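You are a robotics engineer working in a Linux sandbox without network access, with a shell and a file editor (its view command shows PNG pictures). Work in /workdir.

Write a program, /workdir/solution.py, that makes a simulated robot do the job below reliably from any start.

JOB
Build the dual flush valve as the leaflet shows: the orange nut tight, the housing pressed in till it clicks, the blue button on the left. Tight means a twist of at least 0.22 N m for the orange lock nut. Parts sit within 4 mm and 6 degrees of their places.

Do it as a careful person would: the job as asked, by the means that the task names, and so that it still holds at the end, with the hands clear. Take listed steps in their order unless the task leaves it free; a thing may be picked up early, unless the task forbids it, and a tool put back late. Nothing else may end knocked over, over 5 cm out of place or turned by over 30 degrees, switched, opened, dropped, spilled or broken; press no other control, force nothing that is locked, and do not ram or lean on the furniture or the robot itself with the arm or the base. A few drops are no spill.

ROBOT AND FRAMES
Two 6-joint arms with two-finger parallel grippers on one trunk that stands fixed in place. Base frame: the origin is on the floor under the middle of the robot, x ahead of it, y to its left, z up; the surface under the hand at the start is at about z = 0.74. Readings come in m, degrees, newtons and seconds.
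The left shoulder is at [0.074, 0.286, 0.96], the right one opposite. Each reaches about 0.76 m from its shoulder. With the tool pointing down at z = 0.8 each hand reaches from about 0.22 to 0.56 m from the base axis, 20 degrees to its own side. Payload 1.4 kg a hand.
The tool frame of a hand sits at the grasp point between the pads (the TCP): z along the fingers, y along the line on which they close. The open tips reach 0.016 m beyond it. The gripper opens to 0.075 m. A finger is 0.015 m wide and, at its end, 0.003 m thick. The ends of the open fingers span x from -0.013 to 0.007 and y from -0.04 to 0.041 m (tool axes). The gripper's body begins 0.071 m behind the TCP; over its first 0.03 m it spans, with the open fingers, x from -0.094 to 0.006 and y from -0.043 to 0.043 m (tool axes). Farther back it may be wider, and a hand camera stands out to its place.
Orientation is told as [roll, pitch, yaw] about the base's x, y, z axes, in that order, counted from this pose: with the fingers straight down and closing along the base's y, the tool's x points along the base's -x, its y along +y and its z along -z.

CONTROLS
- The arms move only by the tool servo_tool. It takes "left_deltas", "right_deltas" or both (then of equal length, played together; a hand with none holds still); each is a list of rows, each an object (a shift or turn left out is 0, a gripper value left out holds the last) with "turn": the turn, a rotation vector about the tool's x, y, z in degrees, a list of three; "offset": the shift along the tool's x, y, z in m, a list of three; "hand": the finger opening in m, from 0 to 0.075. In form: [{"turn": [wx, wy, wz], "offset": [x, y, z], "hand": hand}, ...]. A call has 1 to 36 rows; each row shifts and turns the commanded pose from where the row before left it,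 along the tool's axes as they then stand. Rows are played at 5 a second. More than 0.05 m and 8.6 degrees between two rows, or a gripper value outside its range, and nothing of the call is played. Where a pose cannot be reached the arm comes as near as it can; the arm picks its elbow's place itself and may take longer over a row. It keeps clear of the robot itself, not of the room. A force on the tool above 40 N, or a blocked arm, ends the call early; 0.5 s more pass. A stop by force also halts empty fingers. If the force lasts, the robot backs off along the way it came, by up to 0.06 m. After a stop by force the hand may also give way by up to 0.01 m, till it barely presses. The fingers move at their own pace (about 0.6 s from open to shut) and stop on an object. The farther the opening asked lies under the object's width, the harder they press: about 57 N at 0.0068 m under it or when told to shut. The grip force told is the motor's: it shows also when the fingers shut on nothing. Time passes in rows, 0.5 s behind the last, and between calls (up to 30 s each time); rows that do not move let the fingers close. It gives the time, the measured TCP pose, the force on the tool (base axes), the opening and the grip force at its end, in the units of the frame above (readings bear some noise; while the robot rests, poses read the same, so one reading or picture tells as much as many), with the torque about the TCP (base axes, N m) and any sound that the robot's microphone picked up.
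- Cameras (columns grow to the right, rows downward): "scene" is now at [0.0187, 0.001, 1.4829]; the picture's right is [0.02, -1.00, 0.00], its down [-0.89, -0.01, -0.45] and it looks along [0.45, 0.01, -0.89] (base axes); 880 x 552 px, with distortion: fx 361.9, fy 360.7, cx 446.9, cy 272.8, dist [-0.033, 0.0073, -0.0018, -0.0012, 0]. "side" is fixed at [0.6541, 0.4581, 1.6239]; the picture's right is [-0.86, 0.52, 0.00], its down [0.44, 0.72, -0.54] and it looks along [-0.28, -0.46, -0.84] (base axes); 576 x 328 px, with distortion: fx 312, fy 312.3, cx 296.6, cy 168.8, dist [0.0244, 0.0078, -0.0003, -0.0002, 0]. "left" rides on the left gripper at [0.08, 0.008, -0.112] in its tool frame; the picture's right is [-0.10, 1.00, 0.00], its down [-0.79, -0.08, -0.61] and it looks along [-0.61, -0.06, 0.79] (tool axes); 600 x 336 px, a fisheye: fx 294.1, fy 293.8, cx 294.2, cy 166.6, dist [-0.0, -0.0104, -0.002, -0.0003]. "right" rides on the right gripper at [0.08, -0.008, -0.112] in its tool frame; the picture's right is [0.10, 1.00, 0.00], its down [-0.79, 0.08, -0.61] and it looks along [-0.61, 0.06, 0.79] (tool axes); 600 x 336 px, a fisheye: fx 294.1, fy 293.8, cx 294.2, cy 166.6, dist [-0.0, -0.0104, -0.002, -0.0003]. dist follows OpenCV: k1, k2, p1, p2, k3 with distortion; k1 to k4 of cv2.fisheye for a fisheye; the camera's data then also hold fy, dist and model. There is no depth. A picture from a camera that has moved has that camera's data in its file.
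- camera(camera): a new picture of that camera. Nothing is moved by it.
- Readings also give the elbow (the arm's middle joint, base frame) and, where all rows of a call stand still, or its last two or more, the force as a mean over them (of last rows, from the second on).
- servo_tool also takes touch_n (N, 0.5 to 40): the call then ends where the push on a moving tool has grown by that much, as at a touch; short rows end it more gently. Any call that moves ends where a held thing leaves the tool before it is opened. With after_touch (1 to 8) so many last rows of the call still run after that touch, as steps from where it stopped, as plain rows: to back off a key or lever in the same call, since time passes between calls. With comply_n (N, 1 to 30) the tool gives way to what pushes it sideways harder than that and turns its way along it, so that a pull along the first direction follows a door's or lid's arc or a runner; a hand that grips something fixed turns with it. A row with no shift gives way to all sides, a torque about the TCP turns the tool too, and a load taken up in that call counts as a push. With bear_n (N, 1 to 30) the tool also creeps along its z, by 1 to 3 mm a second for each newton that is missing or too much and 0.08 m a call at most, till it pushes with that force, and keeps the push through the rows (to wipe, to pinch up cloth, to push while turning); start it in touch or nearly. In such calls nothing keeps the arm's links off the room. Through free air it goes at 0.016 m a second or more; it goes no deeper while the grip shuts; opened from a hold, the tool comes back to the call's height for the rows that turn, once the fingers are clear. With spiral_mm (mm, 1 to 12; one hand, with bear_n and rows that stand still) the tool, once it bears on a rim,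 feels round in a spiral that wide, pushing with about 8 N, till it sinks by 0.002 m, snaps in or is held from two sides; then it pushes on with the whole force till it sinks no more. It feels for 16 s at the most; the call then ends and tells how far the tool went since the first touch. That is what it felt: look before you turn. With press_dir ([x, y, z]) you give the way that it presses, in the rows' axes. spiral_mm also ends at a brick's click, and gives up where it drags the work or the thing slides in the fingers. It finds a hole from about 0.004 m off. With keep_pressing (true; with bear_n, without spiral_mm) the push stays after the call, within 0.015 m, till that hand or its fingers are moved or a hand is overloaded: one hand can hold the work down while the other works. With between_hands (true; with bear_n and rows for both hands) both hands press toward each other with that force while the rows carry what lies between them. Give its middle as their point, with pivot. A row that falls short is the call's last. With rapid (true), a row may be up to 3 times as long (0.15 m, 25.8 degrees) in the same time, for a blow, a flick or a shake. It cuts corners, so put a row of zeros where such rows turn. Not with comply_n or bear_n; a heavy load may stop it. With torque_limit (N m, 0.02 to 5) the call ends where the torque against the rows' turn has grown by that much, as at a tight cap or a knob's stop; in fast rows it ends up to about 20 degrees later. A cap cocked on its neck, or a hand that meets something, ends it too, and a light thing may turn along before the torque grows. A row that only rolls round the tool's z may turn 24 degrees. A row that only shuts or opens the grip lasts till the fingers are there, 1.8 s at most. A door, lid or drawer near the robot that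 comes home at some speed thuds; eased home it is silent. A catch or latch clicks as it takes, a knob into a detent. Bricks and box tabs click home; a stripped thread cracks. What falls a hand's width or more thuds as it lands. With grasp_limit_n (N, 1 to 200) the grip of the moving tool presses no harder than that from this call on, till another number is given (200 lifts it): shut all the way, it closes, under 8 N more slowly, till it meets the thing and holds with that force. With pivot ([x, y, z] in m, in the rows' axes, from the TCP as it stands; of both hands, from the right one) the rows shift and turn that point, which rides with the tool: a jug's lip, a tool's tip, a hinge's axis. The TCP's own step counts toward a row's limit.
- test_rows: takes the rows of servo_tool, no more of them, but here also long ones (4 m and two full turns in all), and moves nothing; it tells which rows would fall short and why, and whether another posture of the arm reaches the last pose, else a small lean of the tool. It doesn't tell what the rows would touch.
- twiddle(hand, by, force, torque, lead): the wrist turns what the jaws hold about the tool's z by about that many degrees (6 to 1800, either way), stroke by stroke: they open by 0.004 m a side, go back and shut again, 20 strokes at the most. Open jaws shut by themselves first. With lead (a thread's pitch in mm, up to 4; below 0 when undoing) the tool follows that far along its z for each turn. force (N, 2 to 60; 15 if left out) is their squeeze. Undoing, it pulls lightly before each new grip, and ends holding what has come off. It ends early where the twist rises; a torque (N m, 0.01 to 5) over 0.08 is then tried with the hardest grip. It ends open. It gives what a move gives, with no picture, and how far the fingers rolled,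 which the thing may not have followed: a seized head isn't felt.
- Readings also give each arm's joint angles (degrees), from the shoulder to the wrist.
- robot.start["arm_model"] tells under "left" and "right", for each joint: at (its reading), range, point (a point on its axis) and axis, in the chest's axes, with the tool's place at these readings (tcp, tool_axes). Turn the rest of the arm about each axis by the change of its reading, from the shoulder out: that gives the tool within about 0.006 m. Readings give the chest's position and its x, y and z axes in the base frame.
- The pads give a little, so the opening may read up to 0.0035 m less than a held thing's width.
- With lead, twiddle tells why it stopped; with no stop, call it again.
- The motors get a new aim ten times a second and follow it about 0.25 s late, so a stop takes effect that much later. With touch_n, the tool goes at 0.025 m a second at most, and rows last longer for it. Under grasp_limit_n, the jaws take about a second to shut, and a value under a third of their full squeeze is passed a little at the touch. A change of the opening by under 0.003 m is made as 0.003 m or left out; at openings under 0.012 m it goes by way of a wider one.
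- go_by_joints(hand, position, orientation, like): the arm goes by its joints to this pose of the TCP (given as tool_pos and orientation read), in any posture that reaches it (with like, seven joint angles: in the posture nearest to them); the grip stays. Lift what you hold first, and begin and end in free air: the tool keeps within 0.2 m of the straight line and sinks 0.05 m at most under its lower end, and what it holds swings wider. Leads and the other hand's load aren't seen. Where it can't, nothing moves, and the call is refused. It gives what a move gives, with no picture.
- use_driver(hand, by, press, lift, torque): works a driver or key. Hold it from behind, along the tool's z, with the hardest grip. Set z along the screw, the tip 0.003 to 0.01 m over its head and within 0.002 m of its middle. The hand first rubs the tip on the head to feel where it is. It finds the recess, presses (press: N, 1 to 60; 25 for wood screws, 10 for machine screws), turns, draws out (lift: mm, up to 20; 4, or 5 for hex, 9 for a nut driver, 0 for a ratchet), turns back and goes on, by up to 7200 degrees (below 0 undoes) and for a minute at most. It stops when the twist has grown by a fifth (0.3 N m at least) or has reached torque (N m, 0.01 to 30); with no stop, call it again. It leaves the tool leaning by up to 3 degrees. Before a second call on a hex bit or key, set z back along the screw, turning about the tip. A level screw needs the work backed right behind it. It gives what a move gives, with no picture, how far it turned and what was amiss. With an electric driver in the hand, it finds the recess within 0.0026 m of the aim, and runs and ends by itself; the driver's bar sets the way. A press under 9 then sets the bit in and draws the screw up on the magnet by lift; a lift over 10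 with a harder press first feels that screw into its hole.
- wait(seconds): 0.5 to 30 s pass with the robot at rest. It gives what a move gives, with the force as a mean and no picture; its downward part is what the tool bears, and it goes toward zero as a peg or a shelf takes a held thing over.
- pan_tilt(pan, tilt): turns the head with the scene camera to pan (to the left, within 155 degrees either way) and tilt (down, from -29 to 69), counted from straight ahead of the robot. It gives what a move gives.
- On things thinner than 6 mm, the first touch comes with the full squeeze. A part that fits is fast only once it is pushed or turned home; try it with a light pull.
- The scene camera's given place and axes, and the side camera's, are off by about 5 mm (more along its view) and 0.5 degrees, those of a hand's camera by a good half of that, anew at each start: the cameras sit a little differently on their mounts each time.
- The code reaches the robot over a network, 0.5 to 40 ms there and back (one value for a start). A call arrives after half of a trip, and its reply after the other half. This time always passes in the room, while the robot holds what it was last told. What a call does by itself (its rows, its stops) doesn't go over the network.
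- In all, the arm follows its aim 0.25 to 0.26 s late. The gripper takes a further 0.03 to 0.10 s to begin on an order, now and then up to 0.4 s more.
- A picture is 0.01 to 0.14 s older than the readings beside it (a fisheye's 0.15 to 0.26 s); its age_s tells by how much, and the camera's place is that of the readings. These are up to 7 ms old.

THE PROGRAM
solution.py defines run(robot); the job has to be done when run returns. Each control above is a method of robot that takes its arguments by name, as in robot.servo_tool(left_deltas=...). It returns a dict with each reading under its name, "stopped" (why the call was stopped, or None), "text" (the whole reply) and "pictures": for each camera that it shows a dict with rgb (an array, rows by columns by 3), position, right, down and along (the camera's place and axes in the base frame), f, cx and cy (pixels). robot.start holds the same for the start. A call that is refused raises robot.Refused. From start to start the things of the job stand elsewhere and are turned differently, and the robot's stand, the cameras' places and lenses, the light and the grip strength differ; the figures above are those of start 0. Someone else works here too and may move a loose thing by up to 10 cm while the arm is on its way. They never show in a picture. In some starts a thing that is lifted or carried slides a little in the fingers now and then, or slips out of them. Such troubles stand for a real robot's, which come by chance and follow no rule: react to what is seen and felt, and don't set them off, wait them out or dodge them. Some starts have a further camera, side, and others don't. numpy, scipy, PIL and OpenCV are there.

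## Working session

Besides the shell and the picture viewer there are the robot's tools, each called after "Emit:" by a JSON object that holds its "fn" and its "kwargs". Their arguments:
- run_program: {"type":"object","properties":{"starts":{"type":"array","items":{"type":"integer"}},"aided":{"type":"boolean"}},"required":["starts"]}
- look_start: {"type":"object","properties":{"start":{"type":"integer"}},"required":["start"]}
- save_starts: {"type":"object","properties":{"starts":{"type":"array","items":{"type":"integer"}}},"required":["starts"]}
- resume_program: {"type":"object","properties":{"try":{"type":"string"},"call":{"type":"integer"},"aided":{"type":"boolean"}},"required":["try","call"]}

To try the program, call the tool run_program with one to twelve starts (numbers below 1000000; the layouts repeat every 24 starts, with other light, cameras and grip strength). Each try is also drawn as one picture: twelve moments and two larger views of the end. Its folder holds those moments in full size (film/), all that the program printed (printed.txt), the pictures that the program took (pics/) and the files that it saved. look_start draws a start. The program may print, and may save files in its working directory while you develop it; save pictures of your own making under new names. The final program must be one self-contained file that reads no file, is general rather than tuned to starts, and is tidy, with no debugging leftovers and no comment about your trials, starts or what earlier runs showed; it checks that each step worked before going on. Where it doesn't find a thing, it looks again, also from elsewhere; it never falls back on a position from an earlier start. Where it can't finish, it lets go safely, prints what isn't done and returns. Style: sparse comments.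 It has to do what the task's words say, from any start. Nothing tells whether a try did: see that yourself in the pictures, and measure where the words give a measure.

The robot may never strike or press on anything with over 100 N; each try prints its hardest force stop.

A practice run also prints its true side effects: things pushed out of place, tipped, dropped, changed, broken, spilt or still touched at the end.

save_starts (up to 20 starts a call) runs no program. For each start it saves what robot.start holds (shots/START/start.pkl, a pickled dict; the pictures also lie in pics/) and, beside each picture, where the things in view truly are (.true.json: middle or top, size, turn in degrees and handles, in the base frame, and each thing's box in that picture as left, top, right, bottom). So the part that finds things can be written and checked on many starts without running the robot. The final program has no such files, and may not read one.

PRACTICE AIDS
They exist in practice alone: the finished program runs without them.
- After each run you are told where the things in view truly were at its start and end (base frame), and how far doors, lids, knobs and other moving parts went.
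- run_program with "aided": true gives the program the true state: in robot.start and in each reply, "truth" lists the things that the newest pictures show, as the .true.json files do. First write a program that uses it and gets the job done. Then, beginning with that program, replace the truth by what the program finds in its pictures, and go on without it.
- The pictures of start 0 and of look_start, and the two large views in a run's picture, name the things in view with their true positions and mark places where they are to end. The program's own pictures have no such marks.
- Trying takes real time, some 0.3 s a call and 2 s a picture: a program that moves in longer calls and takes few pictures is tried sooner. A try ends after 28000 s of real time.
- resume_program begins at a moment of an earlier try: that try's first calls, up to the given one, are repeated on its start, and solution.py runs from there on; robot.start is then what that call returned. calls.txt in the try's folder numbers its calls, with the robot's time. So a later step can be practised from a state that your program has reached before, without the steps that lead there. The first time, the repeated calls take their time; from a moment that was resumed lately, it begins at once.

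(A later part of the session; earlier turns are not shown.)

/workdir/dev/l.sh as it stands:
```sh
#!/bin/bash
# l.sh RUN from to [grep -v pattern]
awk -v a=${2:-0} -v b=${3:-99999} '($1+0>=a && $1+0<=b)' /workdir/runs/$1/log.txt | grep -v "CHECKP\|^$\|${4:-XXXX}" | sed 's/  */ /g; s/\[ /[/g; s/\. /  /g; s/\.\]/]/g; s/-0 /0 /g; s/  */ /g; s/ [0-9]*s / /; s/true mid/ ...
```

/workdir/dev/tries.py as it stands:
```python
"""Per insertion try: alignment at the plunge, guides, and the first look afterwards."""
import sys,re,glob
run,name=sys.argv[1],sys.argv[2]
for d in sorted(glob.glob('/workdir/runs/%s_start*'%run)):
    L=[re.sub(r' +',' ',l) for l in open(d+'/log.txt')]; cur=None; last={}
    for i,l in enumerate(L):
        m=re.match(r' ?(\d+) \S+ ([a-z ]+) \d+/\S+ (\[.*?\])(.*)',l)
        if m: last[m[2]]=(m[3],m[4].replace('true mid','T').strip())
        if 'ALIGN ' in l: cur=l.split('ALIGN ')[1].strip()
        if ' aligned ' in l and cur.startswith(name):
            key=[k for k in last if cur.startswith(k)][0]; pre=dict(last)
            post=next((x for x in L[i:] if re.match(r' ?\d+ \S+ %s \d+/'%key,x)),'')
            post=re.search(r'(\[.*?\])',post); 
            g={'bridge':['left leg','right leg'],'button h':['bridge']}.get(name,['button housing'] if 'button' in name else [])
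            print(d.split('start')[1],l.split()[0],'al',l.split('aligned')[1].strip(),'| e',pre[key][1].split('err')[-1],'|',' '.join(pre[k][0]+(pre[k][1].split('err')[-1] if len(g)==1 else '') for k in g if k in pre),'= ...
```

View /workdir/view/a.png

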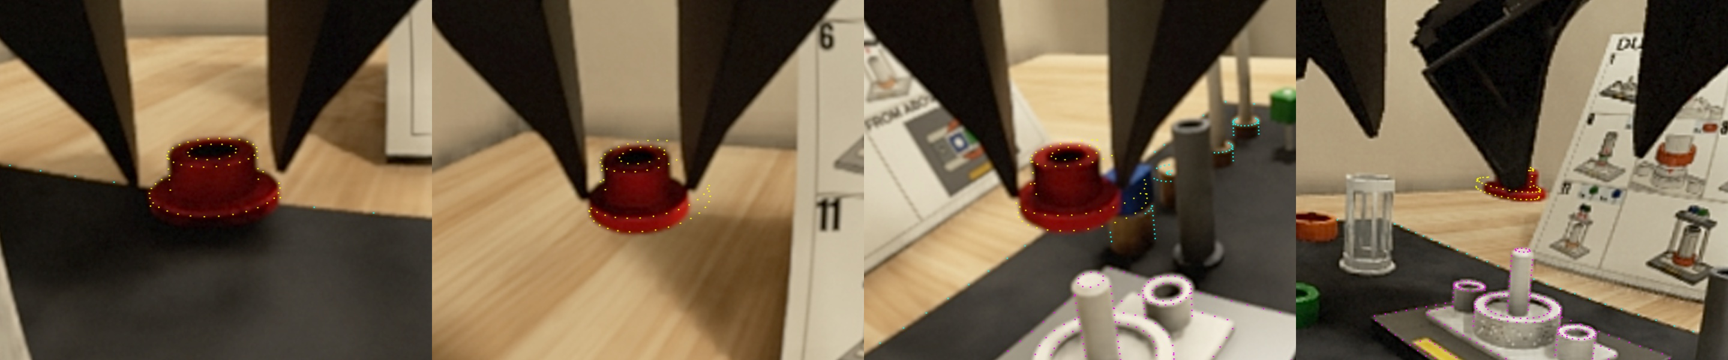

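```bash
cd /workdir; python dev/tries.py 022 "button h" | sed 's/\[ /[/g; s/\. / /g; s/  */ /g; s/ 19 / /g' | cut -c1-170;  grep -h -B3 "heard: snap" runs/022_start*/log.txt | grep -o "push [0-9]*\|snap" | tr '\n' ' '
```

```text
24 813 al [0.3 0.2 4.6 -0.5 0.2 0.1] | e [0 -0.4 0.2] | [1.4 -0.6 140.6 1.2 -0.3 -179.8] [1.5 -0.6 0.1] => [1.7 -1.5 150.4 -0.6 0.1 179.9]
24 838 al [-0 -0 3.5 0.1 -0.1 0.5] | e [0.4 0.4 0.1] | [1.2 -0.5 140.7 1.6 -0.3 180 ] [1.3 -0.5 0.2] => [1.8 -0.7 150.4 -0.6 0.1 180 ]
24 910 al [-0.2 0.6 4 0 0.4 0.6] | e [0.1 0.3 0.6] | [1.4 -0.5 140.7 2.1 -0.2 179.8] [1.6 0.5 0.2] => [0.1 -1.7 150.7 -0.3 -0.2 -180 ]
24 967 al [0.6 0.5 2.8 -0.3 0.3 -1 ] | e [1 0.2 0.4] | [1.4 -0.5 140.8 2 -0.2 -180 ] [0.6 0.5 0.2] => [2.5 1.1 150.6 -0.6 -0.4 179.8]
24 989 al [0.3 0.2 5.1 -0.8 0.1 0.1] | e [1.3 0.1 -0.3] | [1.6 -0.7 140.7 2 -0.3 -179.6] [0.8 0.3 0.2] => [2.1 -0.5 150.7 -0.9 -0 179.9]
24 1059 al [0.1 0.7 3.5 -0.4 0.6 -1.2] | e [0.9 0.3 0.1] | [1.3 -0.4 140.7 2 -0.3 -179.9] [0.5 0.5 0.2] => [4.8 0.7 149.6 -1.4 -0.2 179.9]
24 1117 al [0.2 -0.3 3.2 -0.7 1.7 1.2] | e [0.6 0.2 0.8] | [-0 -0.3 141 2.3 -0.3 -179.3] [0.2 -0.4 0.5] => [1.2 -0.2 150.8 -0.6 -0.4 179.9]
24 1176 al [0.4 0.9 3.5 -0.5 0.2 -0.5] | e [-0 0.5 1.1] | [0.7 -0.2 141 2.2 -0.2 -180 ] [0.9 0.8 0.5] => [0.9 0.3 150.9 -0.6 -0.3 -180 ]
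24 1220 al [0.1 0.3 3.6 -0.5 0.2 0.1] | e [0.3 0.5 0.2] | [0.8 -0.4 140.9 2 -0.2 -179.6] [1 -0.4 0.4] => [0.3 0.4 145.6 -0.3 -0.3 179.7]
26 801 al [0.1 0.2 4.8 -0.2 0.2 0.2] | e [-0.3 -0.4 0.4] | [1.5 0.3 140.6 0.9 0.2 0.2] [0.5 0.3 0.1] => [7 1.3 149.3 -1.8 -0.9 -0.4]
26 905 al [1 -0.4 3.6 0.5 2.4 -0.3] | e [-0.2 -0.3 -0.2] | [1 0.6 140.6 -1.7 0 -0.3] [1.9 -0.4 0.1] => [3.9 -1 150.7 -1 -0.3 -0.4]
26 943 al [-0.1 0.5 6.3 0.2 0.5 -0.1] | e [-0.2 0.2 -0.1] | [1.8 0.4 140.7 -2.3 0.2 -0.1] [1.6 -0.6 0.1] => [0.4 -0.9 145.5 -0.4 -0.2 -0.1]
27 855 al [0.2 -0.3 7 -0.4 -0.2 0.6] | e [0.7 0.4 -0.4] | [0.2 0.6 140.7 2.2 -0.1 179 ] [1.4 0.6 0.1] => [0.3 0 145.1 -0.2 0.5 180 ]
29 810 al [0.2 -0.7 6.3 -0.9 -0 0.1] | e [0.2 0.5 -0.1] | [0.7 1 140.6 1.6 0.1 179.4] [0.8 1 0.1] => [1.7 0.5 145.4 -0.4 0.4 -179.7]
31 784 al [0.7 -0.4 5.6 -0.5 0 1 ] | e [0.4 -0.3 0.2] | [0.7 -0 140.6 0.5 0.1 179.4] [0.7 -0 0.1] => [3.9 -0.7 145.5 -0.7 0.4 -179.8]
37 968 al [-0.1 -0.5 3.7 -0.7 -3.3 0.9] | e [-5.7 0.9 -14.5] | [3.1 -0.3 140.8 2.7 0 -2.6] [0.3 0.7 -0.7] => [0.1 -0.7 140.7 0.2 0.4 -0.3]
37 1122 al [0.6 -0.4 5.9 4.4 5 0.4] | e [0.4 0.2 -0.7] | [7.5 -3.4 140.9 0.2 0.3 -1.7] [-1.5 1.6 -0.6] => [-1.4 -2.4 152 -0.7 0.5 -0.3]
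37 1204 al [0.9 -0.4 3.1 -0.4 -0.5 -1.1] | e [-0.2 -0.4 -0.4] | [7.5 -3.4 140.9 0.2 0.3 -1.7] [-1.5 1.6 -0.6] => [1.5 -2.7 152 -0.6 0.7 0 ]
37 1225 al [0.5 -0 4.3 0.2 -0.5 -0.4] | e [-0.1 0.2 -1.1] | [7.5 -3.4 140.9 0.2 0.3 -1.7] [-1.5 1.6 -0.6] => [-0.5 -1.9 152.1 -0.2 0.3 -0.2]
37 1247 al [0 0 3.9 0.2 0.9 -0.3] | e [-0.2 0.2 0.5] | [7.5 -3.4 140.9 0.2 0.3 -1.7] [-1.5 1.6 -0.6] => [-0.5 0.1 151.7 -0.2 0.3 0.3]
37 1270 al [0 -0.6 4.3 -0.1 0.5 1.2] | e [0.2 -0.2 -0.1] | [7.5 -3.4 140.9 0.2 0.3 -1.7] [-1.5 1.6 -0.6] => [0 -0 151.7 -0.1 0.2 0 ]
37 1291 al [0.1 0.1 3.2 0.5 0.4 0.5] | e [0.2 -0 -0.2] | [7.5 -3.4 140.9 0.2 0.3 -1.7] [-1.5 1.6 -0.6] => [0.2 -0.5 151.4 -0.2 0.3 -0.3]
37 1309 al [0.3 0.2 3.5 0.3 0.5 0.2] | e [-0 -0.2 0.1] | [7.5 -3.4 140.9 0.2 0.3 -1.7] [-1.5 1.6 -0.6] => [0.8 -1.3 151.6 -0.3 0.4 -0.1]
37 1354 al [0.5 -0.7 3.3 0.3 0.4 0.1] | e [0.1 0 -0.1] | [7.5 -3.4 140.9 0.2 0.3 -1.7] [-1.5 1.6 -0.6] => [0.2 0 151.6 -0.4 0.4 -0.3]
37 1373 al [0.4 -0.5 5 0.2 0.2 0.8] | e [0.4 0 -0.4] | [7.5 -3.4 140.9 0.2 0.3 -1.7] [-1.5 1.6 -0.6] => [0.5 -0.3 151.6 -0.4 0.4 -0.2]
42 822 al [0.6 0.2 4.8 -0.4 -0.9 -0.1] | e [1.3 -0.6 -0.6] | [0.5 0 140.6 1.7 0.3 179.6] [0.7 0.1 0.1] => [-2.6 0.7 150.6 -0.2 0.1 -179.9]
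42 843 al [0 -0.4 3.8 -0 -0.6 -0.3] | e [0.9 -0.2 -0.6] | [0.7 0.1 140.7 2 0.4 179.9] [-0.1 0.1 0.2] => [-1 -1.1 148.6 -0.2 0.2 179.8]
42 889 al [0 -0.1 4 0.5 -0.7 0.7] | e [1 -0.1 -1.4] | [1.2 -0.2 140.7 2.4 0.3 179.9] [0.4 -0.2 0.2] => [3.1 0.6 149.1 -0.9 -0.4 179.8]
42 974 al [0.6 0.3 3.6 0.2 0 -0 ] | e [1.3 -0 -0.8] | [0.7 -0.6 140.8 2.4 0.4 179.6] [1 -0.6 0.3] => [-1 0.1 149.9 0 -0 179.9]
42 1069 al [0.5 0.5 5.9 0.4 -0.1 1 ] | e [1.4 -0.6 -0.6] | [1 -0 140.8 2.6 0.3 -180 ] [0.2 -0 0.2] => [0.6 1.5 149.6 -0.4 -0.3 -180 ]
42 1095 al [0.8 -0.4 5.2 0 0.1 -0.5] | e [0.7 -0.3 -1.2] | [0.4 0 140.8 2.4 0.4 179.8] [0.7 0.1 0.3] => [3.1 0.4 149.4 -0.8 -0.1 180 ]
42 1114 al [0.2 0.2 2.8 0.3 1 0.4] | e [1.2 -0.2 -0.6] | [0.7 -0.1 140.8 2.4 0.4 -179.8] [1 -0.1 0.3] => [3.6 -1.9 149.5 -0.8 0.5 -179.9]
42 1137 al [0.4 -0.2 3.1 0.1 0.8 0.1] | e [0.7 -0.1 -1.3] | [0.2 -0.6 140.8 2.5 0.4 179.7] [0.4 -0.6 0.3] => [1.1 -0.1 144.7 -0.7 0.1 179.9]
43 811 al [0.4 -0.4 7.1 -0.7 -0.1 0.5] | e [-0.7 0 -0.3] | [-0.2 0.2 140.6 0.8 0.2 0.4] [-0.2 0.3 -0.9] => [2.9 0 150.7 -0.6 0.2 -179.6]
43 839 al [0.5 -0.9 5.8 0.2 0.8 -0.5] | e [-0.7 0.4 -0.6] | [0.6 0.2 140.6 0.2 0.2 -0 ] [0.7 0.3 -0.9] => [0.1 0.7 144.8 -0.6 -0 -179.8]
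44 979 al [0.1 0.4 4.4 0.3 0.5 -0.6] | e [-0.2 0.4 -0 ] | [0.4 -0 140.7 1.1 0.2 0.3] [0.5 1 0.2] => [0.9 -1.3 145.4 -0 -0.2 179.8]
47 751 al [0.5 -0 3 0.1 0.5 -0.5] | e [0.7 0.4 0.6] | [0.9 0.4 140.7 1.1 0.1 179.8] [1 0.4 0.2] => [1 0.4 145.4 1.2 0.2 179.3]
push 3 push 6 push 9 snap push 6 push 9 push 12 snap push 3 push 6 push 9 snap push 9 push 12 push 12 snap push 6 push 9 push 12 snap push 3 push 6 push 9 snap push 6 push 9 push 12 snap push 6 push 9 push 12 snap push 6 push 9 push 12 snap 
```

```bash
cd /workdir; W=150 dev/l.sh 022_start37 955 1008 "fit \|wide\|settle" | tail -44
```

```text
 969 plunged [2.7 0.3 147.6 -2.7 -0.2 -1.6] F [-0.3 1 2 ]
 969 DRIVE button housing 0.1440 
 970 g [-1.1 -0.7 -2.6 -0.4 0.2 -0.2] [-1 -0.7 141.5 0.2 0.4 -0.3] F [-3.1 5.5 -0.5] push 0
 973 button housing 279/0.46/0.46 [0.1 -0.7 140.7 0.2 0.4 -0.3] T [4 -3 168] tilt 48 yaw 88.0 err [-3.8 2.3 -15.2]
 973 bridge 203/0.48/0.48 [1.2 -3.2 141 0.6 -0.1 -2.6] T [2 -4 147] tilt 1 yaw -93.0 err [-0.8 0.8 -0.5]
 973 PRESS button housing 
 973 DRIVE button housing 0.1300 
 974 g [1.9 -2.3 3.6 -0.5 -0.5 0.1] [1.9 -2.3 140.8 -0.5 0.5 0.1] F [0.2 1 4.7] push 0
 975 g [1.6 -2.4 2 -0.7 -0.6 0.3] [1.6 -2.4 139.3 -0.6 0.7 0.3] F [-1.1 0.9 5 ] push 3
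 976 g [1.4 -3 3 -0.8 -0.5 0.1] [1.4 -3 138.8 -0.5 0.8 0.1] F [-1 1.4 6.2] push 3
 977 g [1.1 -2.8 2.4 -0.8 -0.3 -0.1] [1.1 -2.8 137.7 -0.3 0.8 -0.1] F [-1.9 2 9.2] push 6
 978 g [2.2 -1.9 1.9 -0.4 -0.6 0.3] [1.7 -0.5 136.1 -0.6 0.4 0.3] F [0.2 0 12.3] push 9
 979 g [2.8 -2.7 3.3 -0.6 -0.7 0 ] [1.4 -1.1 135.9 -0.7 0.6 0 ] F [-0.7 -0.1 11.6] push 9
 980 g [3.3 -3.3 2.3 -0.7 -0.6 0.1] [1.2 -1.1 134.7 -0.6 0.7 0.1] F [0.5 -0.9 16.1] push 12
 981 g [-0.5 -0.8 3 -0.7 -0.3 0 ] [-3.2 1.9 134.2 -0.3 0.7 0 ] F [0.5 -0.2 14.2] push 15
 982 g [0.1 -1.6 -2.5 0.1 0.3 -0.1] [-1 0.1 128.2 0.3 -0.1 -0.1] F [-1.7 2.2 18.3] push 18
 985 button housing 282/0.43/0.43 [5.7 -1.6 140.7 -1.8 0.9 0.8] T [9 -2 168] tilt 50 yaw 89.0 err [-3.7 0.6 -15.2]
 985 bridge 209/0.44/0.44 [6.3 -3.1 140.9 0.5 0.2 -1.8] T [8 -4 147] tilt 2 yaw -92.0 err [-1.6 0.9 -0.6]
 985 DRIVE button housing 0.1300 
 986 g [4.9 -3.4 4.1 -1.1 -1.6 0.5] [4.9 -3.4 141.3 -1.6 1.1 0.5] F [-1.7 3 1.1] push 0
 987 g [4.1 -3 2.3 -1 -1.2 0.2] [4.1 -3 140.1 -1.2 1 0.2] F [-2.3 1.9 3.5] push 3
 988 g [2.6 -3.6 2.5 -0.8 -0.7 0 ] [2.6 -3.6 139.1 -0.7 0.8 0 ] F [-0.6 1.2 4.5] push 6
 989 g [-0.9 0.1 2.4 -0.7 -0.3 0.3] [-2.2 1.9 138 -0.3 0.7 0.3] F [1.7 -2.6 8.8] push 9
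 990 g [0 -1.5 1 -0.3 0 -0.1] [-0.2 -0.7 135.4 0 0.3 -0.1] F [-1.2 2.1 13.6] push 12
 991 g [3.2 -1.6 3.7 -0.5 -1.3 0.2] [3.1 -0.4 135.6 -1.3 0.5 0.2] F [-0.6 -0.7 14.4] push 12
 992 g [3.8 -2.7 2.4 -0.5 -1 0.1] [2.2 -1.3 134.5 -1 0.5 0.1] F [-0.8 1.3 16.3] push 15
 993 g [-2 1.3 1.6 -0.3 0 0 ] [-4.7 3.4 132.7 0 0.3 0 ] F [-0.9 0.2 17.1] push 18
 994 g [0 -0.4 0.1 0.1 -0.1 -0.1] [-0.3 0 129.3 -0.1 -0.1 -0.1] F [-2.3 0.9 19.7] push 18
 997 button housing 291/0.42/0.40 [5.9 -1.6 140.7 -2 0.8 0.5] T [10 -3 168] tilt 50 yaw 89.0 err [-4.5 1.5 -15.2]
 997 bridge 213/0.45/0.45 [7.5 -3.4 140.9 0.2 0.3 -1.7] T [9 -5 147] tilt 2 yaw -92.0 err [-1.5 1.6 -0.6]
 997 CENTRE button housing 
 998 g [-1.2 -1.3 -2.2 -0.5 0 -0.5] [-1.2 -1.3 142.3 0 0.5 -0.5] F [0 0 -3.3]
1003 button housing 303/0.44/0.43 [0.8 0.3 143.8 -0.4 0.3 -0.2] T [5 -2 170] tilt 48 yaw 88.0 err [-4.3 2.4 -14.1]
1003 RELEASE button housing
1003 LET_GO button housing 0.0425
1004 fingers left 77.4 -> 75.0 0.1
1005 g [-0.5 0.7 -1.3 0.2 0.1 0 ] F [0.3 0.3 -3.6]
1007 button housing 348/0.36/0.36 [20.4 -0.3 146.1 1.7 3.1 1.1] T [23 -2 163] tilt 5 yaw 93.0 err [-2.3 2.3 -4.8]
1007 TROUBLE it is not in its place
1007 RECOVER button housing 
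1008 g [2.4 0.5 0 0.2 -0.7 0.1] F [-10.9 -0.6 -5 ]
1008 INSTALL button housing 
1008 FETCH button housing
1008 PICK button housing left [[0.43 0.03 0.92] az 1 t 8] 0.0600
```

```bash
cd /workdir && wc -l src/*.py
```

```text
   138 src/a_geom.py
   329 src/b_vision.py
   129 src/c_shapes.py
   219 src/d_arm.py
   279 src/e_scene.py
   195 src/f_find.py
   216 src/g_plan.py
   167 src/h_eyes.py
   277 src/i_job.py
   165 src/j_run.py
  2114 total
```

```bash
cd /workdir && cat src/i_job.py
```

```text
# ---------------------------------------------------------------- setting parts

LIGHT_PUSH, FAINT_PUSH = 6, 3
RETRIES = np.array([(0, 0, 0), (0, 0, 0), (1, 0.6, 0), (-1, 0.6, 0), (0, -1.15, 0),
                    (0, 0, 0), (-1, -0.6, 0), (1, -0.6, 0), (0, 1.15, 0)])


class Fitter(Eyes):
    """Takes parts and puts them in their places."""

    def lose(self, part):
        if part.parent in self.arms:
            part.parent.held = None
        if part.pressed:
            part.attach(self.scene.outlet, part.pose)
        else:
            part.parent = None

    def fetch(self, part):
        scene = self.scene
        self.locate([part], part)
        if not part.parent:
            raise Trouble("it was not found")
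        plan = plan_setting(scene, part) or plan_setting(scene, part, 1.0)
        if not plan and scene.threaded(part):
            plan = plan_grasp(scene, part, [part.pose], 10 * MM, 0.6)
        plan = plan or plan_grasp(scene, part, list(berths(scene, part)), HOVER, 1.0, TILTS + ODD_TILTS)
        if not plan:
            self.lose(part)
            raise Trouble("there is no way to grip it")
        self.pick(part, *plan)

    def pick(self, part, arm, tool, width):
        part.tried.append((arm, tool))
        hold, lift = inv(part.pose) @ tool, arm.headroom(tool, 110 * MM)
        low = min(apply(part.pose, part.shape.skin)[:, 2].max() - (tool @ CONTACT)[2, 3] + 18 * MM, 50 * MM)
        first = next((h for h in np.arange(lift, low, -20 * MM) if in_view(part, raised(tool, h) @ arm.mount)), low)
        arm.opening, arm.clicked = min(width + TAKE_GAP, OPEN), False
        self.go(arm, raised(tool, lift))
        if first < lift:
            arm.glide(raised(tool, first), HERE)
        for height in (low, 1.5 * MM, None):
            if self.look([arm], {part: lying_spread(part)}, [part]):
                self.lose(part)
                raise Trouble("it is not where it was")
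            tool = steady(part, hold, tool)
            if height:
                arm.glide(raised(tool, height), HERE)
        arm.settle(tool @ CONTACT, CONTACT, within(1.2, 1.0, 2.5, 8 if part.symmetry == ROUND else 2.5))
        arm.set_fingers(0, 8, grasp_limit_n=part.squeeze)
        if not 0.6 * width < arm.width < width + 3 * MM:
            raise Trouble("the fingers missed it")
        arm.held = part
        part.attach(arm, part.pose)
        part.local[1, 3] -= (part.local @ pose((hold @ CONTACT)[:3, 3]))[1, 3]
        if not self.scene.threaded(part):
            arm.rise(lift)
        self.watch(part, [arm], True)

    def watch(self, part, arms, doubt=False):
        """Looks at a held part and, with both cameras, at its guides."""
        arm = part.parent
        if arm.width < 5 * MM:
            raise Trouble("it has slipped out")
        free = {part: held_spread(part)}
        if len(arms) > 1:
            free.update({guide: seated_spread(guide) for guide in part.guides if not part.pressed})
        if part in self.look(arms, free, free if doubt else ()):
            raise Misfit("it cannot be made out in the fingers")

    def observe(self, part, tools):
        """Brings the other hand's camera to where it sees the part meet its guides."""
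        scene, arm, observer = self.scene, part.parent, part.parent.other
        place = tools[0] @ part.local
        rim = part.shape.skin[part.shape.skin[:, 2] < 12 * MM]
        points = apply(place, np.vstack([rim, rim - 14 * MM * UP]))
        screens = [(gripper_solid(round(arm.width / MM)), inv(tools[0]))]
        screens += [(p.shape, inv(p.pose)) for p in self.parts if p.parent and p is not part and p not in part.guides]
        own = unit((place[:3, 3] - (tools[0] @ arm.mount)[:3, 3])[:2])

        def cost(eye, azimuth):
            hidden = np.any([s.hides(apply(t, eye), apply(t, points), MM) for s, t in screens], axis=0).mean()
            ray = place[:3, 3] - eye
            return 3 * hidden + 3 * (heading(azimuth)[:2] @ own) ** 2 + 8 * np.linalg.norm(ray) + 2 * (unit(ray)[2] + 0.5) ** 2

        observer.opening = OPEN
        around, space = Space(scene, observer), Space(scene, observer)
        postures = [arm.q] + [q for q in (arm.solve(tool, 0) for tool in tools) if q is not None]
        around.rival = np.vstack([Space.outline(arm, q, OPEN) for q in postures])
        for distances in ((0.21, 0.25, 0.3), (0.35, 0.42)):
            for q in islice(viewpoint(around, place[:3, 3], distances, (45, 55, 65, 75), cost), 8):
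                path = space.route(q)
                if path is not None:
                    return observer.follow(path)
        return self.park(observer)

    def present(self, part):
        """Carries the held part over its guides, and gives the turn of it that suits the arm."""
        arm, mouth = part.parent, self.scene.mouth(part)
        if self.scene.threaded(part):
            self.observe(part, [arm.pose, raised(arm.pose, part.bottom - part.level), raised(arm.pose, HOVER)])
            self.watch(part, self.arms, True)
            return max(spins(part, HERE), key=lambda spin: (mouth @ spin)[:3, 0] @ part.pose[:3, 0])
        depth = part.entry - part.bottom - part.drop
        tool = plan_hold(Space(self.scene, arm, False), part, raised(mouth, -depth), depth + 20 * MM)
        if tool is None:
            raise Misfit("it cannot be set in as it is held")
        tools = [raised(tool, depth), tool, raised(tool, arm.headroom(tool, depth + HOVER))]
        spin = inv(mouth) @ tools[0] @ part.local
        self.go(arm, tools[2])
        self.observe(part, tools)
        return spin

    def align(self, part, track, gate):
        """Brings the part just over a gate, on the line along which the shoulder alone will lower it."""
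        arm = part.parent
        weights = within(part.play, 2, 2, yaw_play(part))
        for looks in range(8):
            self.watch(part, self.arms, looks == 0)
            down = arm.jacobian(part.local[:3, 3])[:3, 1]
            weights[:2, 2] = -down[:2] / down[2] * weights[0, 0]
            goal = pose(down / down[2] * 5 * MM) @ track(gate)
            above = part.pose[2, 3] - goal[2, 3]
            if arm.miss(goal, part.local, weights) < 1 + 0.12 * looks:
                break
            if above > 6 * MM:
                arm.glide(raised(goal, 1 * MM if above < 22 * MM else 14 * MM), part.local)
            if above < 22 * MM:
                arm.settle(goal, part.local, 1.25 * weights, 10 if part.clicks else 6)

    def plunge(self, part, gate):
        """Lowers the part into a gate by the shoulder alone, so that no other joint jerks."""
        arm = part.parent
        for _ in range(2):
            sink = (part.level - gate + 4 * MM) / -arm.jacobian(part.local[:3, 3])[2, 1]
            if sink > 0.25 * DEG:
                aims = np.tile(arm.aim, (4, 1))
                aims[:, 1] = max(arm.aim[1], arm.q[1] + arm.lags[1, 1]) + np.linspace(0, sink, 4)
                arm.command(aims)

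    def drive(self, part, track, floor, hardest):
        """Slides the part down its track to this height, pushing harder while it sticks."""
        arm, push, gained, aside = part.parent, 0, 0, np.zeros(3)
        for _ in range(30):
            before = part.level
            if before < floor + 0.5 * MM or push > hardest or part.latched:
                break
            if part.clicks and push > LIGHT_PUSH:
                aside[:2] = np.clip(aside[:2] + 0.5 * (track(before) - part.pose)[:2, 3], -10 * MM, 10 * MM)
            step = 9 * MM if gained > 0.5 and not part.snug and before > floor + 11 * MM else 3.5 * MM
            arm.glide(pose(aside) @ track(before - step), part.local, 4 * MM, push, rest=2)
            gained = (before - part.level) / step
            push = push + 3 if gained < 0.35 else max(push - 3 * (gained > 0.9 and not part.snug), 0)
        arm.relax()

    def thread(self, part, track, gate, floor):
        """Takes the part through a gate and on toward floor."""
        for offset in RETRIES[:None if part.clicks else 5] * part.play * MM:
            self.align(part, lambda level: pose(offset) @ track(level), gate)
            self.plunge(part, gate)
            self.drive(part, track, floor, FAINT_PUSH if part.clicks else LIGHT_PUSH)
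            self.watch(part, self.arms, True)
            centred = np.linalg.norm((part.pose - self.scene.mouth(part))[:2, 3]) < 1.3 * MM
            if part.latched or part.level < gate - (0.8 if part.snug and centred else 3.5 if part.clicks else 2.5) * MM:
                return
            part.parent.glide(track(gate + 8 * MM), part.local)
        raise Misfit("it does not go in")

    def press(self, part, track):
        """Sends a push fit or a latch home."""
        for hardest, slack in ((30, -np.inf), (30, 1.3 * MM)) if part.clicks else ((18, 1.3 * MM), (30, 3 * MM)):
            self.drive(part, track, part.bottom - 14 * MM, hardest)
            self.watch(part, self.arms, True)
            if part.latched or part.level < part.bottom + slack:
                part.pressed = True
                for guide in part.guides:
                    guide.attach(part, raised(part.pose, guide.bottom - part.bottom))
                return
        raise Misfit("it does not go home")

    def centre(self, part, track):
        arm, weights = part.parent, within(1, 4, 1.5, 2 * yaw_play(part))
        for _ in range(3):
            goal = track(max(part.level, part.bottom + 0.5 * MM))
            if arm.miss(goal, part.local, weights) > 1:
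                arm.glide(goal, part.local)
                arm.settle(goal, part.local, weights, 3)
                self.watch(part, self.arms)

    def insert(self, part):
        def track(level):
            return self.scene.course(part, level) @ spin

        spin = self.present(part)
        for gate, floor in zip(part.gates, np.r_[part.gates[1:] + 7 * MM, part.bottom + part.drop]):
            if part.level > gate - 1.5 * MM:
                self.thread(part, track, gate, floor)
            elif part.level > floor + 1.5 * MM and not part.snug:
                self.drive(part, track, floor, LIGHT_PUSH + 3)
        if (part.snug or part.clicks) and not part.pressed:
            self.press(part, track)
        if not part.drop:
            self.centre(part, track)

    def let_go(self, part, parent, lift):
        arm = part.parent
        space, width = Space(self.scene, arm, False), max(arm.width, part.grips[0][1] * MM)
        gaps = [gap for gap in (18 * MM, 12 * MM) if space.clearance(arm.q, width + gap, False) > 2 * MM]
        arm.held = None
        part.attach(parent, part.pose)
        arm.set_fingers(width + max(gaps + [GIVE_GAP]))
        arm.rise(lift)

    def release(self, part):
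        """Lets the part go on its guides, and looks how far down it has come to rest."""
        def trial(level):
            part.attach(scene.outlet, raised(seat, level - part.bottom))
            return trust(scene.fit(pictures, {part: seated_spread(part, 0.7)}), part) + 0.04 * (level == part.bottom), level

        scene = self.scene
        seat = scene.course(part, part.bottom)
        off = np.clip(gap(part.pose, seat)[:2], -2 * part.sway[0] * MM, 2 * part.sway[0] * MM)
        seat = upright(seat[:3, 3] + (*off, 0), yaw_of(part.pose))
        levels = np.arange(part.bottom, part.bottom + max(part.level - part.bottom + 1.5 * MM, MM), 4 * MM)
        self.let_go(part, scene.outlet, min(part.entry - part.bottom + HOVER, 100 * MM))
        pictures = self.shoot(self.arms)
        trial(max(map(trial, levels))[1])
        free = {part: seated_spread(part, 0.5), **{guide: seated_spread(guide) for guide in part.guides if part.drop}}
        if part in self.digest(pictures, free, free):
            self.lose(part)
        elif abs(part.level - part.bottom) < 2.2 * MM:
            part.attach(scene.outlet, raised(part.pose, part.bottom - part.level))

    def set_aside(self, part):
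        """Puts the held part down on a free spot of the board."""
        scene, arm = self.scene, part.parent
        arm.rise(HOVER)
        space = Space(scene, arm, False)
        tools = (plan_hold(space, part, place, HOVER) for place in berths(scene, part))
        tool = next((tool for tool in tools if tool is not None), None)
        if tool is None:
            tool = anyhow(space, part, free_spots(scene, part))
        place = tool @ part.local
        self.go(arm, raised(tool, HOVER))
        self.look([arm], {part: held_spread(part)}, [part])
        arm.glide(raised(place, 5 * MM), part.local)
        arm.settle(raised(place, 5 * MM), part.local, within(3, 2, 0.8, 5))
        self.drive(part, lambda level: raised(place, level + BOARD_Z - place[2, 3]), place[2, 3] - BOARD_Z - 2 * MM, 0)
        self.let_go(part, scene.board, 80 * MM)
        part.local = level(part.shape, part.local)


def anyhow(space, part, spots):
    """A plain pose of the tool that lays the part down, however it is held."""
    arm = space.arm
    for spot, tilt in product(spots, np.radians([20, 40, 0])):
        turn = attitude(np.arctan2(spot[1] - 0.3 * SIDE[arm.hand], spot[0]), tilt)
        tool = laid(apply(part.local, part.shape.skin), turn, spot)
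        if fits(space, tool, arm.width, min(arm.width + GIVE_GAP, OPEN), HOVER, 0.6) is not None:
            return tool
    raise Trouble("there is no place to put it down")


def in_view(part, camera):
    _, down, ahead = apply(inv(camera) @ part.pose, part.shape.middle)
    return abs(down) < 0.5 * ahead


def yaw_play(part):
    return 20 if part.symmetry == ROUND else np.degrees(part.play * MM / part.shape.skin[:, 1].max()) * 1.2


def steady(part, hold, tool):
    """The tool's pose for this hold on the part, leaving out any turn of a round part about its axis."""
    if part.symmetry != ROUND:
        return part.pose @ hold
    return part.pose @ upright((0, 0, 0), yaw_of(inv(part.pose) @ tool @ inv(hold))) @ hold
```

```bash
cd /workdir && cat src/j_run.py
```

```text
# ---------------------------------------------------------------- the job

NUT_WIDTH, PITCH, NUT_HOME, SWING = 57.4 * MM, 2 * MM, 23.9 * MM, 18 * MM
TIGHT, ENOUGH = 0.42, 0.3
TWIST_PER_TURN = 0.04 / DEG


class Job(Fitter):
    def sweep(self, nut):
        """Arm, tilt and the first and last azimuth of the longest stroke with which the nut can be turned."""
        plans, azimuths = [], np.radians(np.arange(150, -151, -10))
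        for arm, tilt in product(self.arms, np.radians([40, 46, 52])):
            space, run = Space(self.scene, arm, False, {nut: None}), []
            for azimuth in azimuths:
                q = arm.solve(nut_hold(nut, azimuth, tilt), 2)
                free = q is not None and awkward(q) < 1.2 and min(space.clearance(q, w, False) for w in (NUT_WIDTH, OPEN)) > 1.5 * MM
                run = (run + [(azimuth, awkward(q))])[-13:] if free else []
                if len(run) > 3:
                    plans.append((np.mean(run, axis=0)[1] - 0.2 * len(run), arm, tilt, run[0][0], azimuth))
        if not plans:
            raise Trouble("there is no room to turn it")
        return min(plans, key=lambda plan: plan[0])[1:]

    def swing(self, nut, arm, tilt, azimuth):
        """Takes the open fingers round to this azimuth, measures the nut's height and puts them on it."""
        arm.opening = OPEN
        if np.linalg.norm(arm.pose[:3, 3] - nut.pose[:3, 3]) < 45 * MM:
            arm.glide(raised(arm.pose, SWING), HERE, rest=1)
        else:
            self.go(arm, raised(nut_hold(nut, azimuth, tilt), arm.headroom(nut_hold(nut, azimuth, tilt), 100 * MM)))
            self.look([arm])
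        arm.glide(raised(nut_hold(nut, azimuth, tilt), SWING) @ CONTACT, CONTACT)
        self.scene.loosen((0, 0), (0.3, 0.7))
        self.look([arm], {nut: spread(nut.pose, (0.2, 0.2, 1.0, 0, 0, 0), nut.pose[:3, 3])})
        arm.glide(nut_hold(nut, azimuth, tilt), HERE)
        arm.settle(nut_hold(nut, azimuth, tilt) @ CONTACT, CONTACT, within(2, 1.3, 3, 8), 4)

    def stroke(self, nut, arm, angle, squeeze, idle):
        """Turns the nut clockwise, near its end in small steps; gives the twists met beyond the idle ones."""
        arm.set_fingers(0, 8, grasp_limit_n=squeeze)
        if abs(arm.width - NUT_WIDTH) > 4 * MM:
            raise Trouble("the fingers missed it")
        frame, turned, twists = inv(arm.pose) @ nut.pose, 0, [0]
        while turned < angle - DEG and not is_tight(twists):
            near = nut.level < NUT_HOME + 1.8 * MM or twists[-1] > 0.15
            step = np.clip((TIGHT - twists[-1]) / TWIST_PER_TURN + DEG, 3 * DEG, 10 * DEG) if near else angle / 2
            turned = min(turned + step, angle)
            arm.glide(nut.pose @ upright((0, 0, 0), -turned), frame, push=2 if squeeze > 12 else 1, rest=2)
            twists.append(arm.torque[2] - np.median(idle or arm.torque[2]))
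            if twists[-1] < 0.12:
                idle.append(arm.torque[2])
        arm.relax()
        arm.set_fingers(OPEN, 5)
        nut.attach(self.scene.outlet, raised(nut.pose, -PITCH * turned / (2 * np.pi)))
        return twists

    def back_off(self, nut, arm, tilt, azimuth):
        """Turns a nut that binds a little way back."""
        self.swing(nut, arm, tilt, azimuth)
        arm.set_fingers(0, 8, grasp_limit_n=28)
        arm.glide(nut.pose @ upright((0, 0, 0), 35 * DEG), inv(arm.pose) @ nut.pose)
        arm.set_fingers(OPEN)

    def tighten(self, nut, _):
        arm, tilt, first, last = self.sweep(nut)
        idle, levels = [], []
        for _ in range(int(20 * 120 * DEG / (first - last)) + 15):
            self.swing(nut, arm, tilt, first)
            levels.append(nut.level)
            slow = len(levels) > 4 and levels[-5] - levels[-1] < PITCH * (first - last) / np.pi
            twists = self.stroke(nut, arm, first - last, 28 if slow or nut.level < NUT_HOME + 1.8 * MM else 14, idle)
            if is_tight(twists) and nut.level < NUT_HOME + 2.5 * MM:
                arm.rise(110 * MM)
                print("The nut is tight: %.2f N m beyond the idle twist." % max(twists))
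                return
            if is_tight(twists):
                self.back_off(nut, arm, tilt, last)
        raise Trouble("it does not get tight")

    def install(self, part, attempt):
        scene = self.scene
        allowed = min(2.4 + 0.3 * attempt, 3.6) * MM

        def seated():
            on_outlet = part.parent and part.parent is not scene.board and part.parent not in self.arms
            return on_outlet and scene.misplaced(part) < allowed and part.pressed == (part.snug or part.clicks)

        if not seated() and part.parent not in self.arms:
            self.locate([part], part)
            if not seated():
                self.fetch(part)
        if not seated():
            self.insert(part)
            self.release(part)
        if not seated():
            raise Trouble("it is not in its place")

    def recover(self, part, regrip):
        """Brings both hands into a clear state."""
        for arm in self.arms:
            if arm.held and arm.width < 5 * MM:
                self.lose(arm.held)
            if not arm.held:
                if arm.opening < 5 * MM:
                    arm.set_fingers(arm.width + TAKE_GAP)
                if arm.pose[2, 3] < BOARD_Z + 0.22:
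                    arm.rise(70 * MM)
        if regrip and part.parent in self.arms:
            if self.scene.threaded(part):
                self.release(part)
            else:
                self.set_aside(part)

    def persist(self, step, part, tries):
        for attempt in range(tries):
            try:
                return step(part, attempt)
            except Trouble as trouble:
                print("The %s: %s." % (part.name, trouble))
                regrip = isinstance(trouble, Misfit) or attempt % 3 == 2 or attempt == tries - 1
            for _ in range(3):
                with suppress(Trouble):
                    self.recover(part, regrip)
                    break
        raise Trouble("the %s could not be finished" % part.name)

    def build(self, todo):
        nut, housing, buttons = self.parts[5], self.parts[9], self.parts[10:]
        for _ in range(3):
            with suppress(Trouble):
                self.calibrate()
                self.locate(self.parts)
                break
        for part in self.parts:
            self.persist(self.install, part, 9)
            if part is nut:
                self.persist(self.tighten, nut, 4)
            if part in buttons:
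                part.attach(housing, part.pose)
            todo.remove(part.name)
        todo.append("centring of the top")
        self.persist(self.install, housing, 5)
        todo.pop()


def nut_hold(nut, azimuth, tilt):
    """The tool's pose on the nut's rim, with the fingertips above the sockets."""
    return pose((*nut.pose[:2, 3], BOARD_Z + max(nut.level + 16 * MM, 46.5 * MM)), attitude(azimuth, tilt)) @ inv(CONTACT)


def is_tight(twists):
    return twists[-1] >= TIGHT or (len(twists) > 4 and min(twists[-4:]) > ENOUGH)


def run(robot):
    job = Job(robot)
    todo = [part.name for part in job.parts]
    try:
        job.build(todo)
        print("The valve is built.")
    except Trouble as trouble:
        print("Stopped: %s. Not done: %s." % (trouble, ", ".join(todo)))
    for arm in job.arms + job.arms:
        with suppress(Trouble):
            job.park(arm)
```

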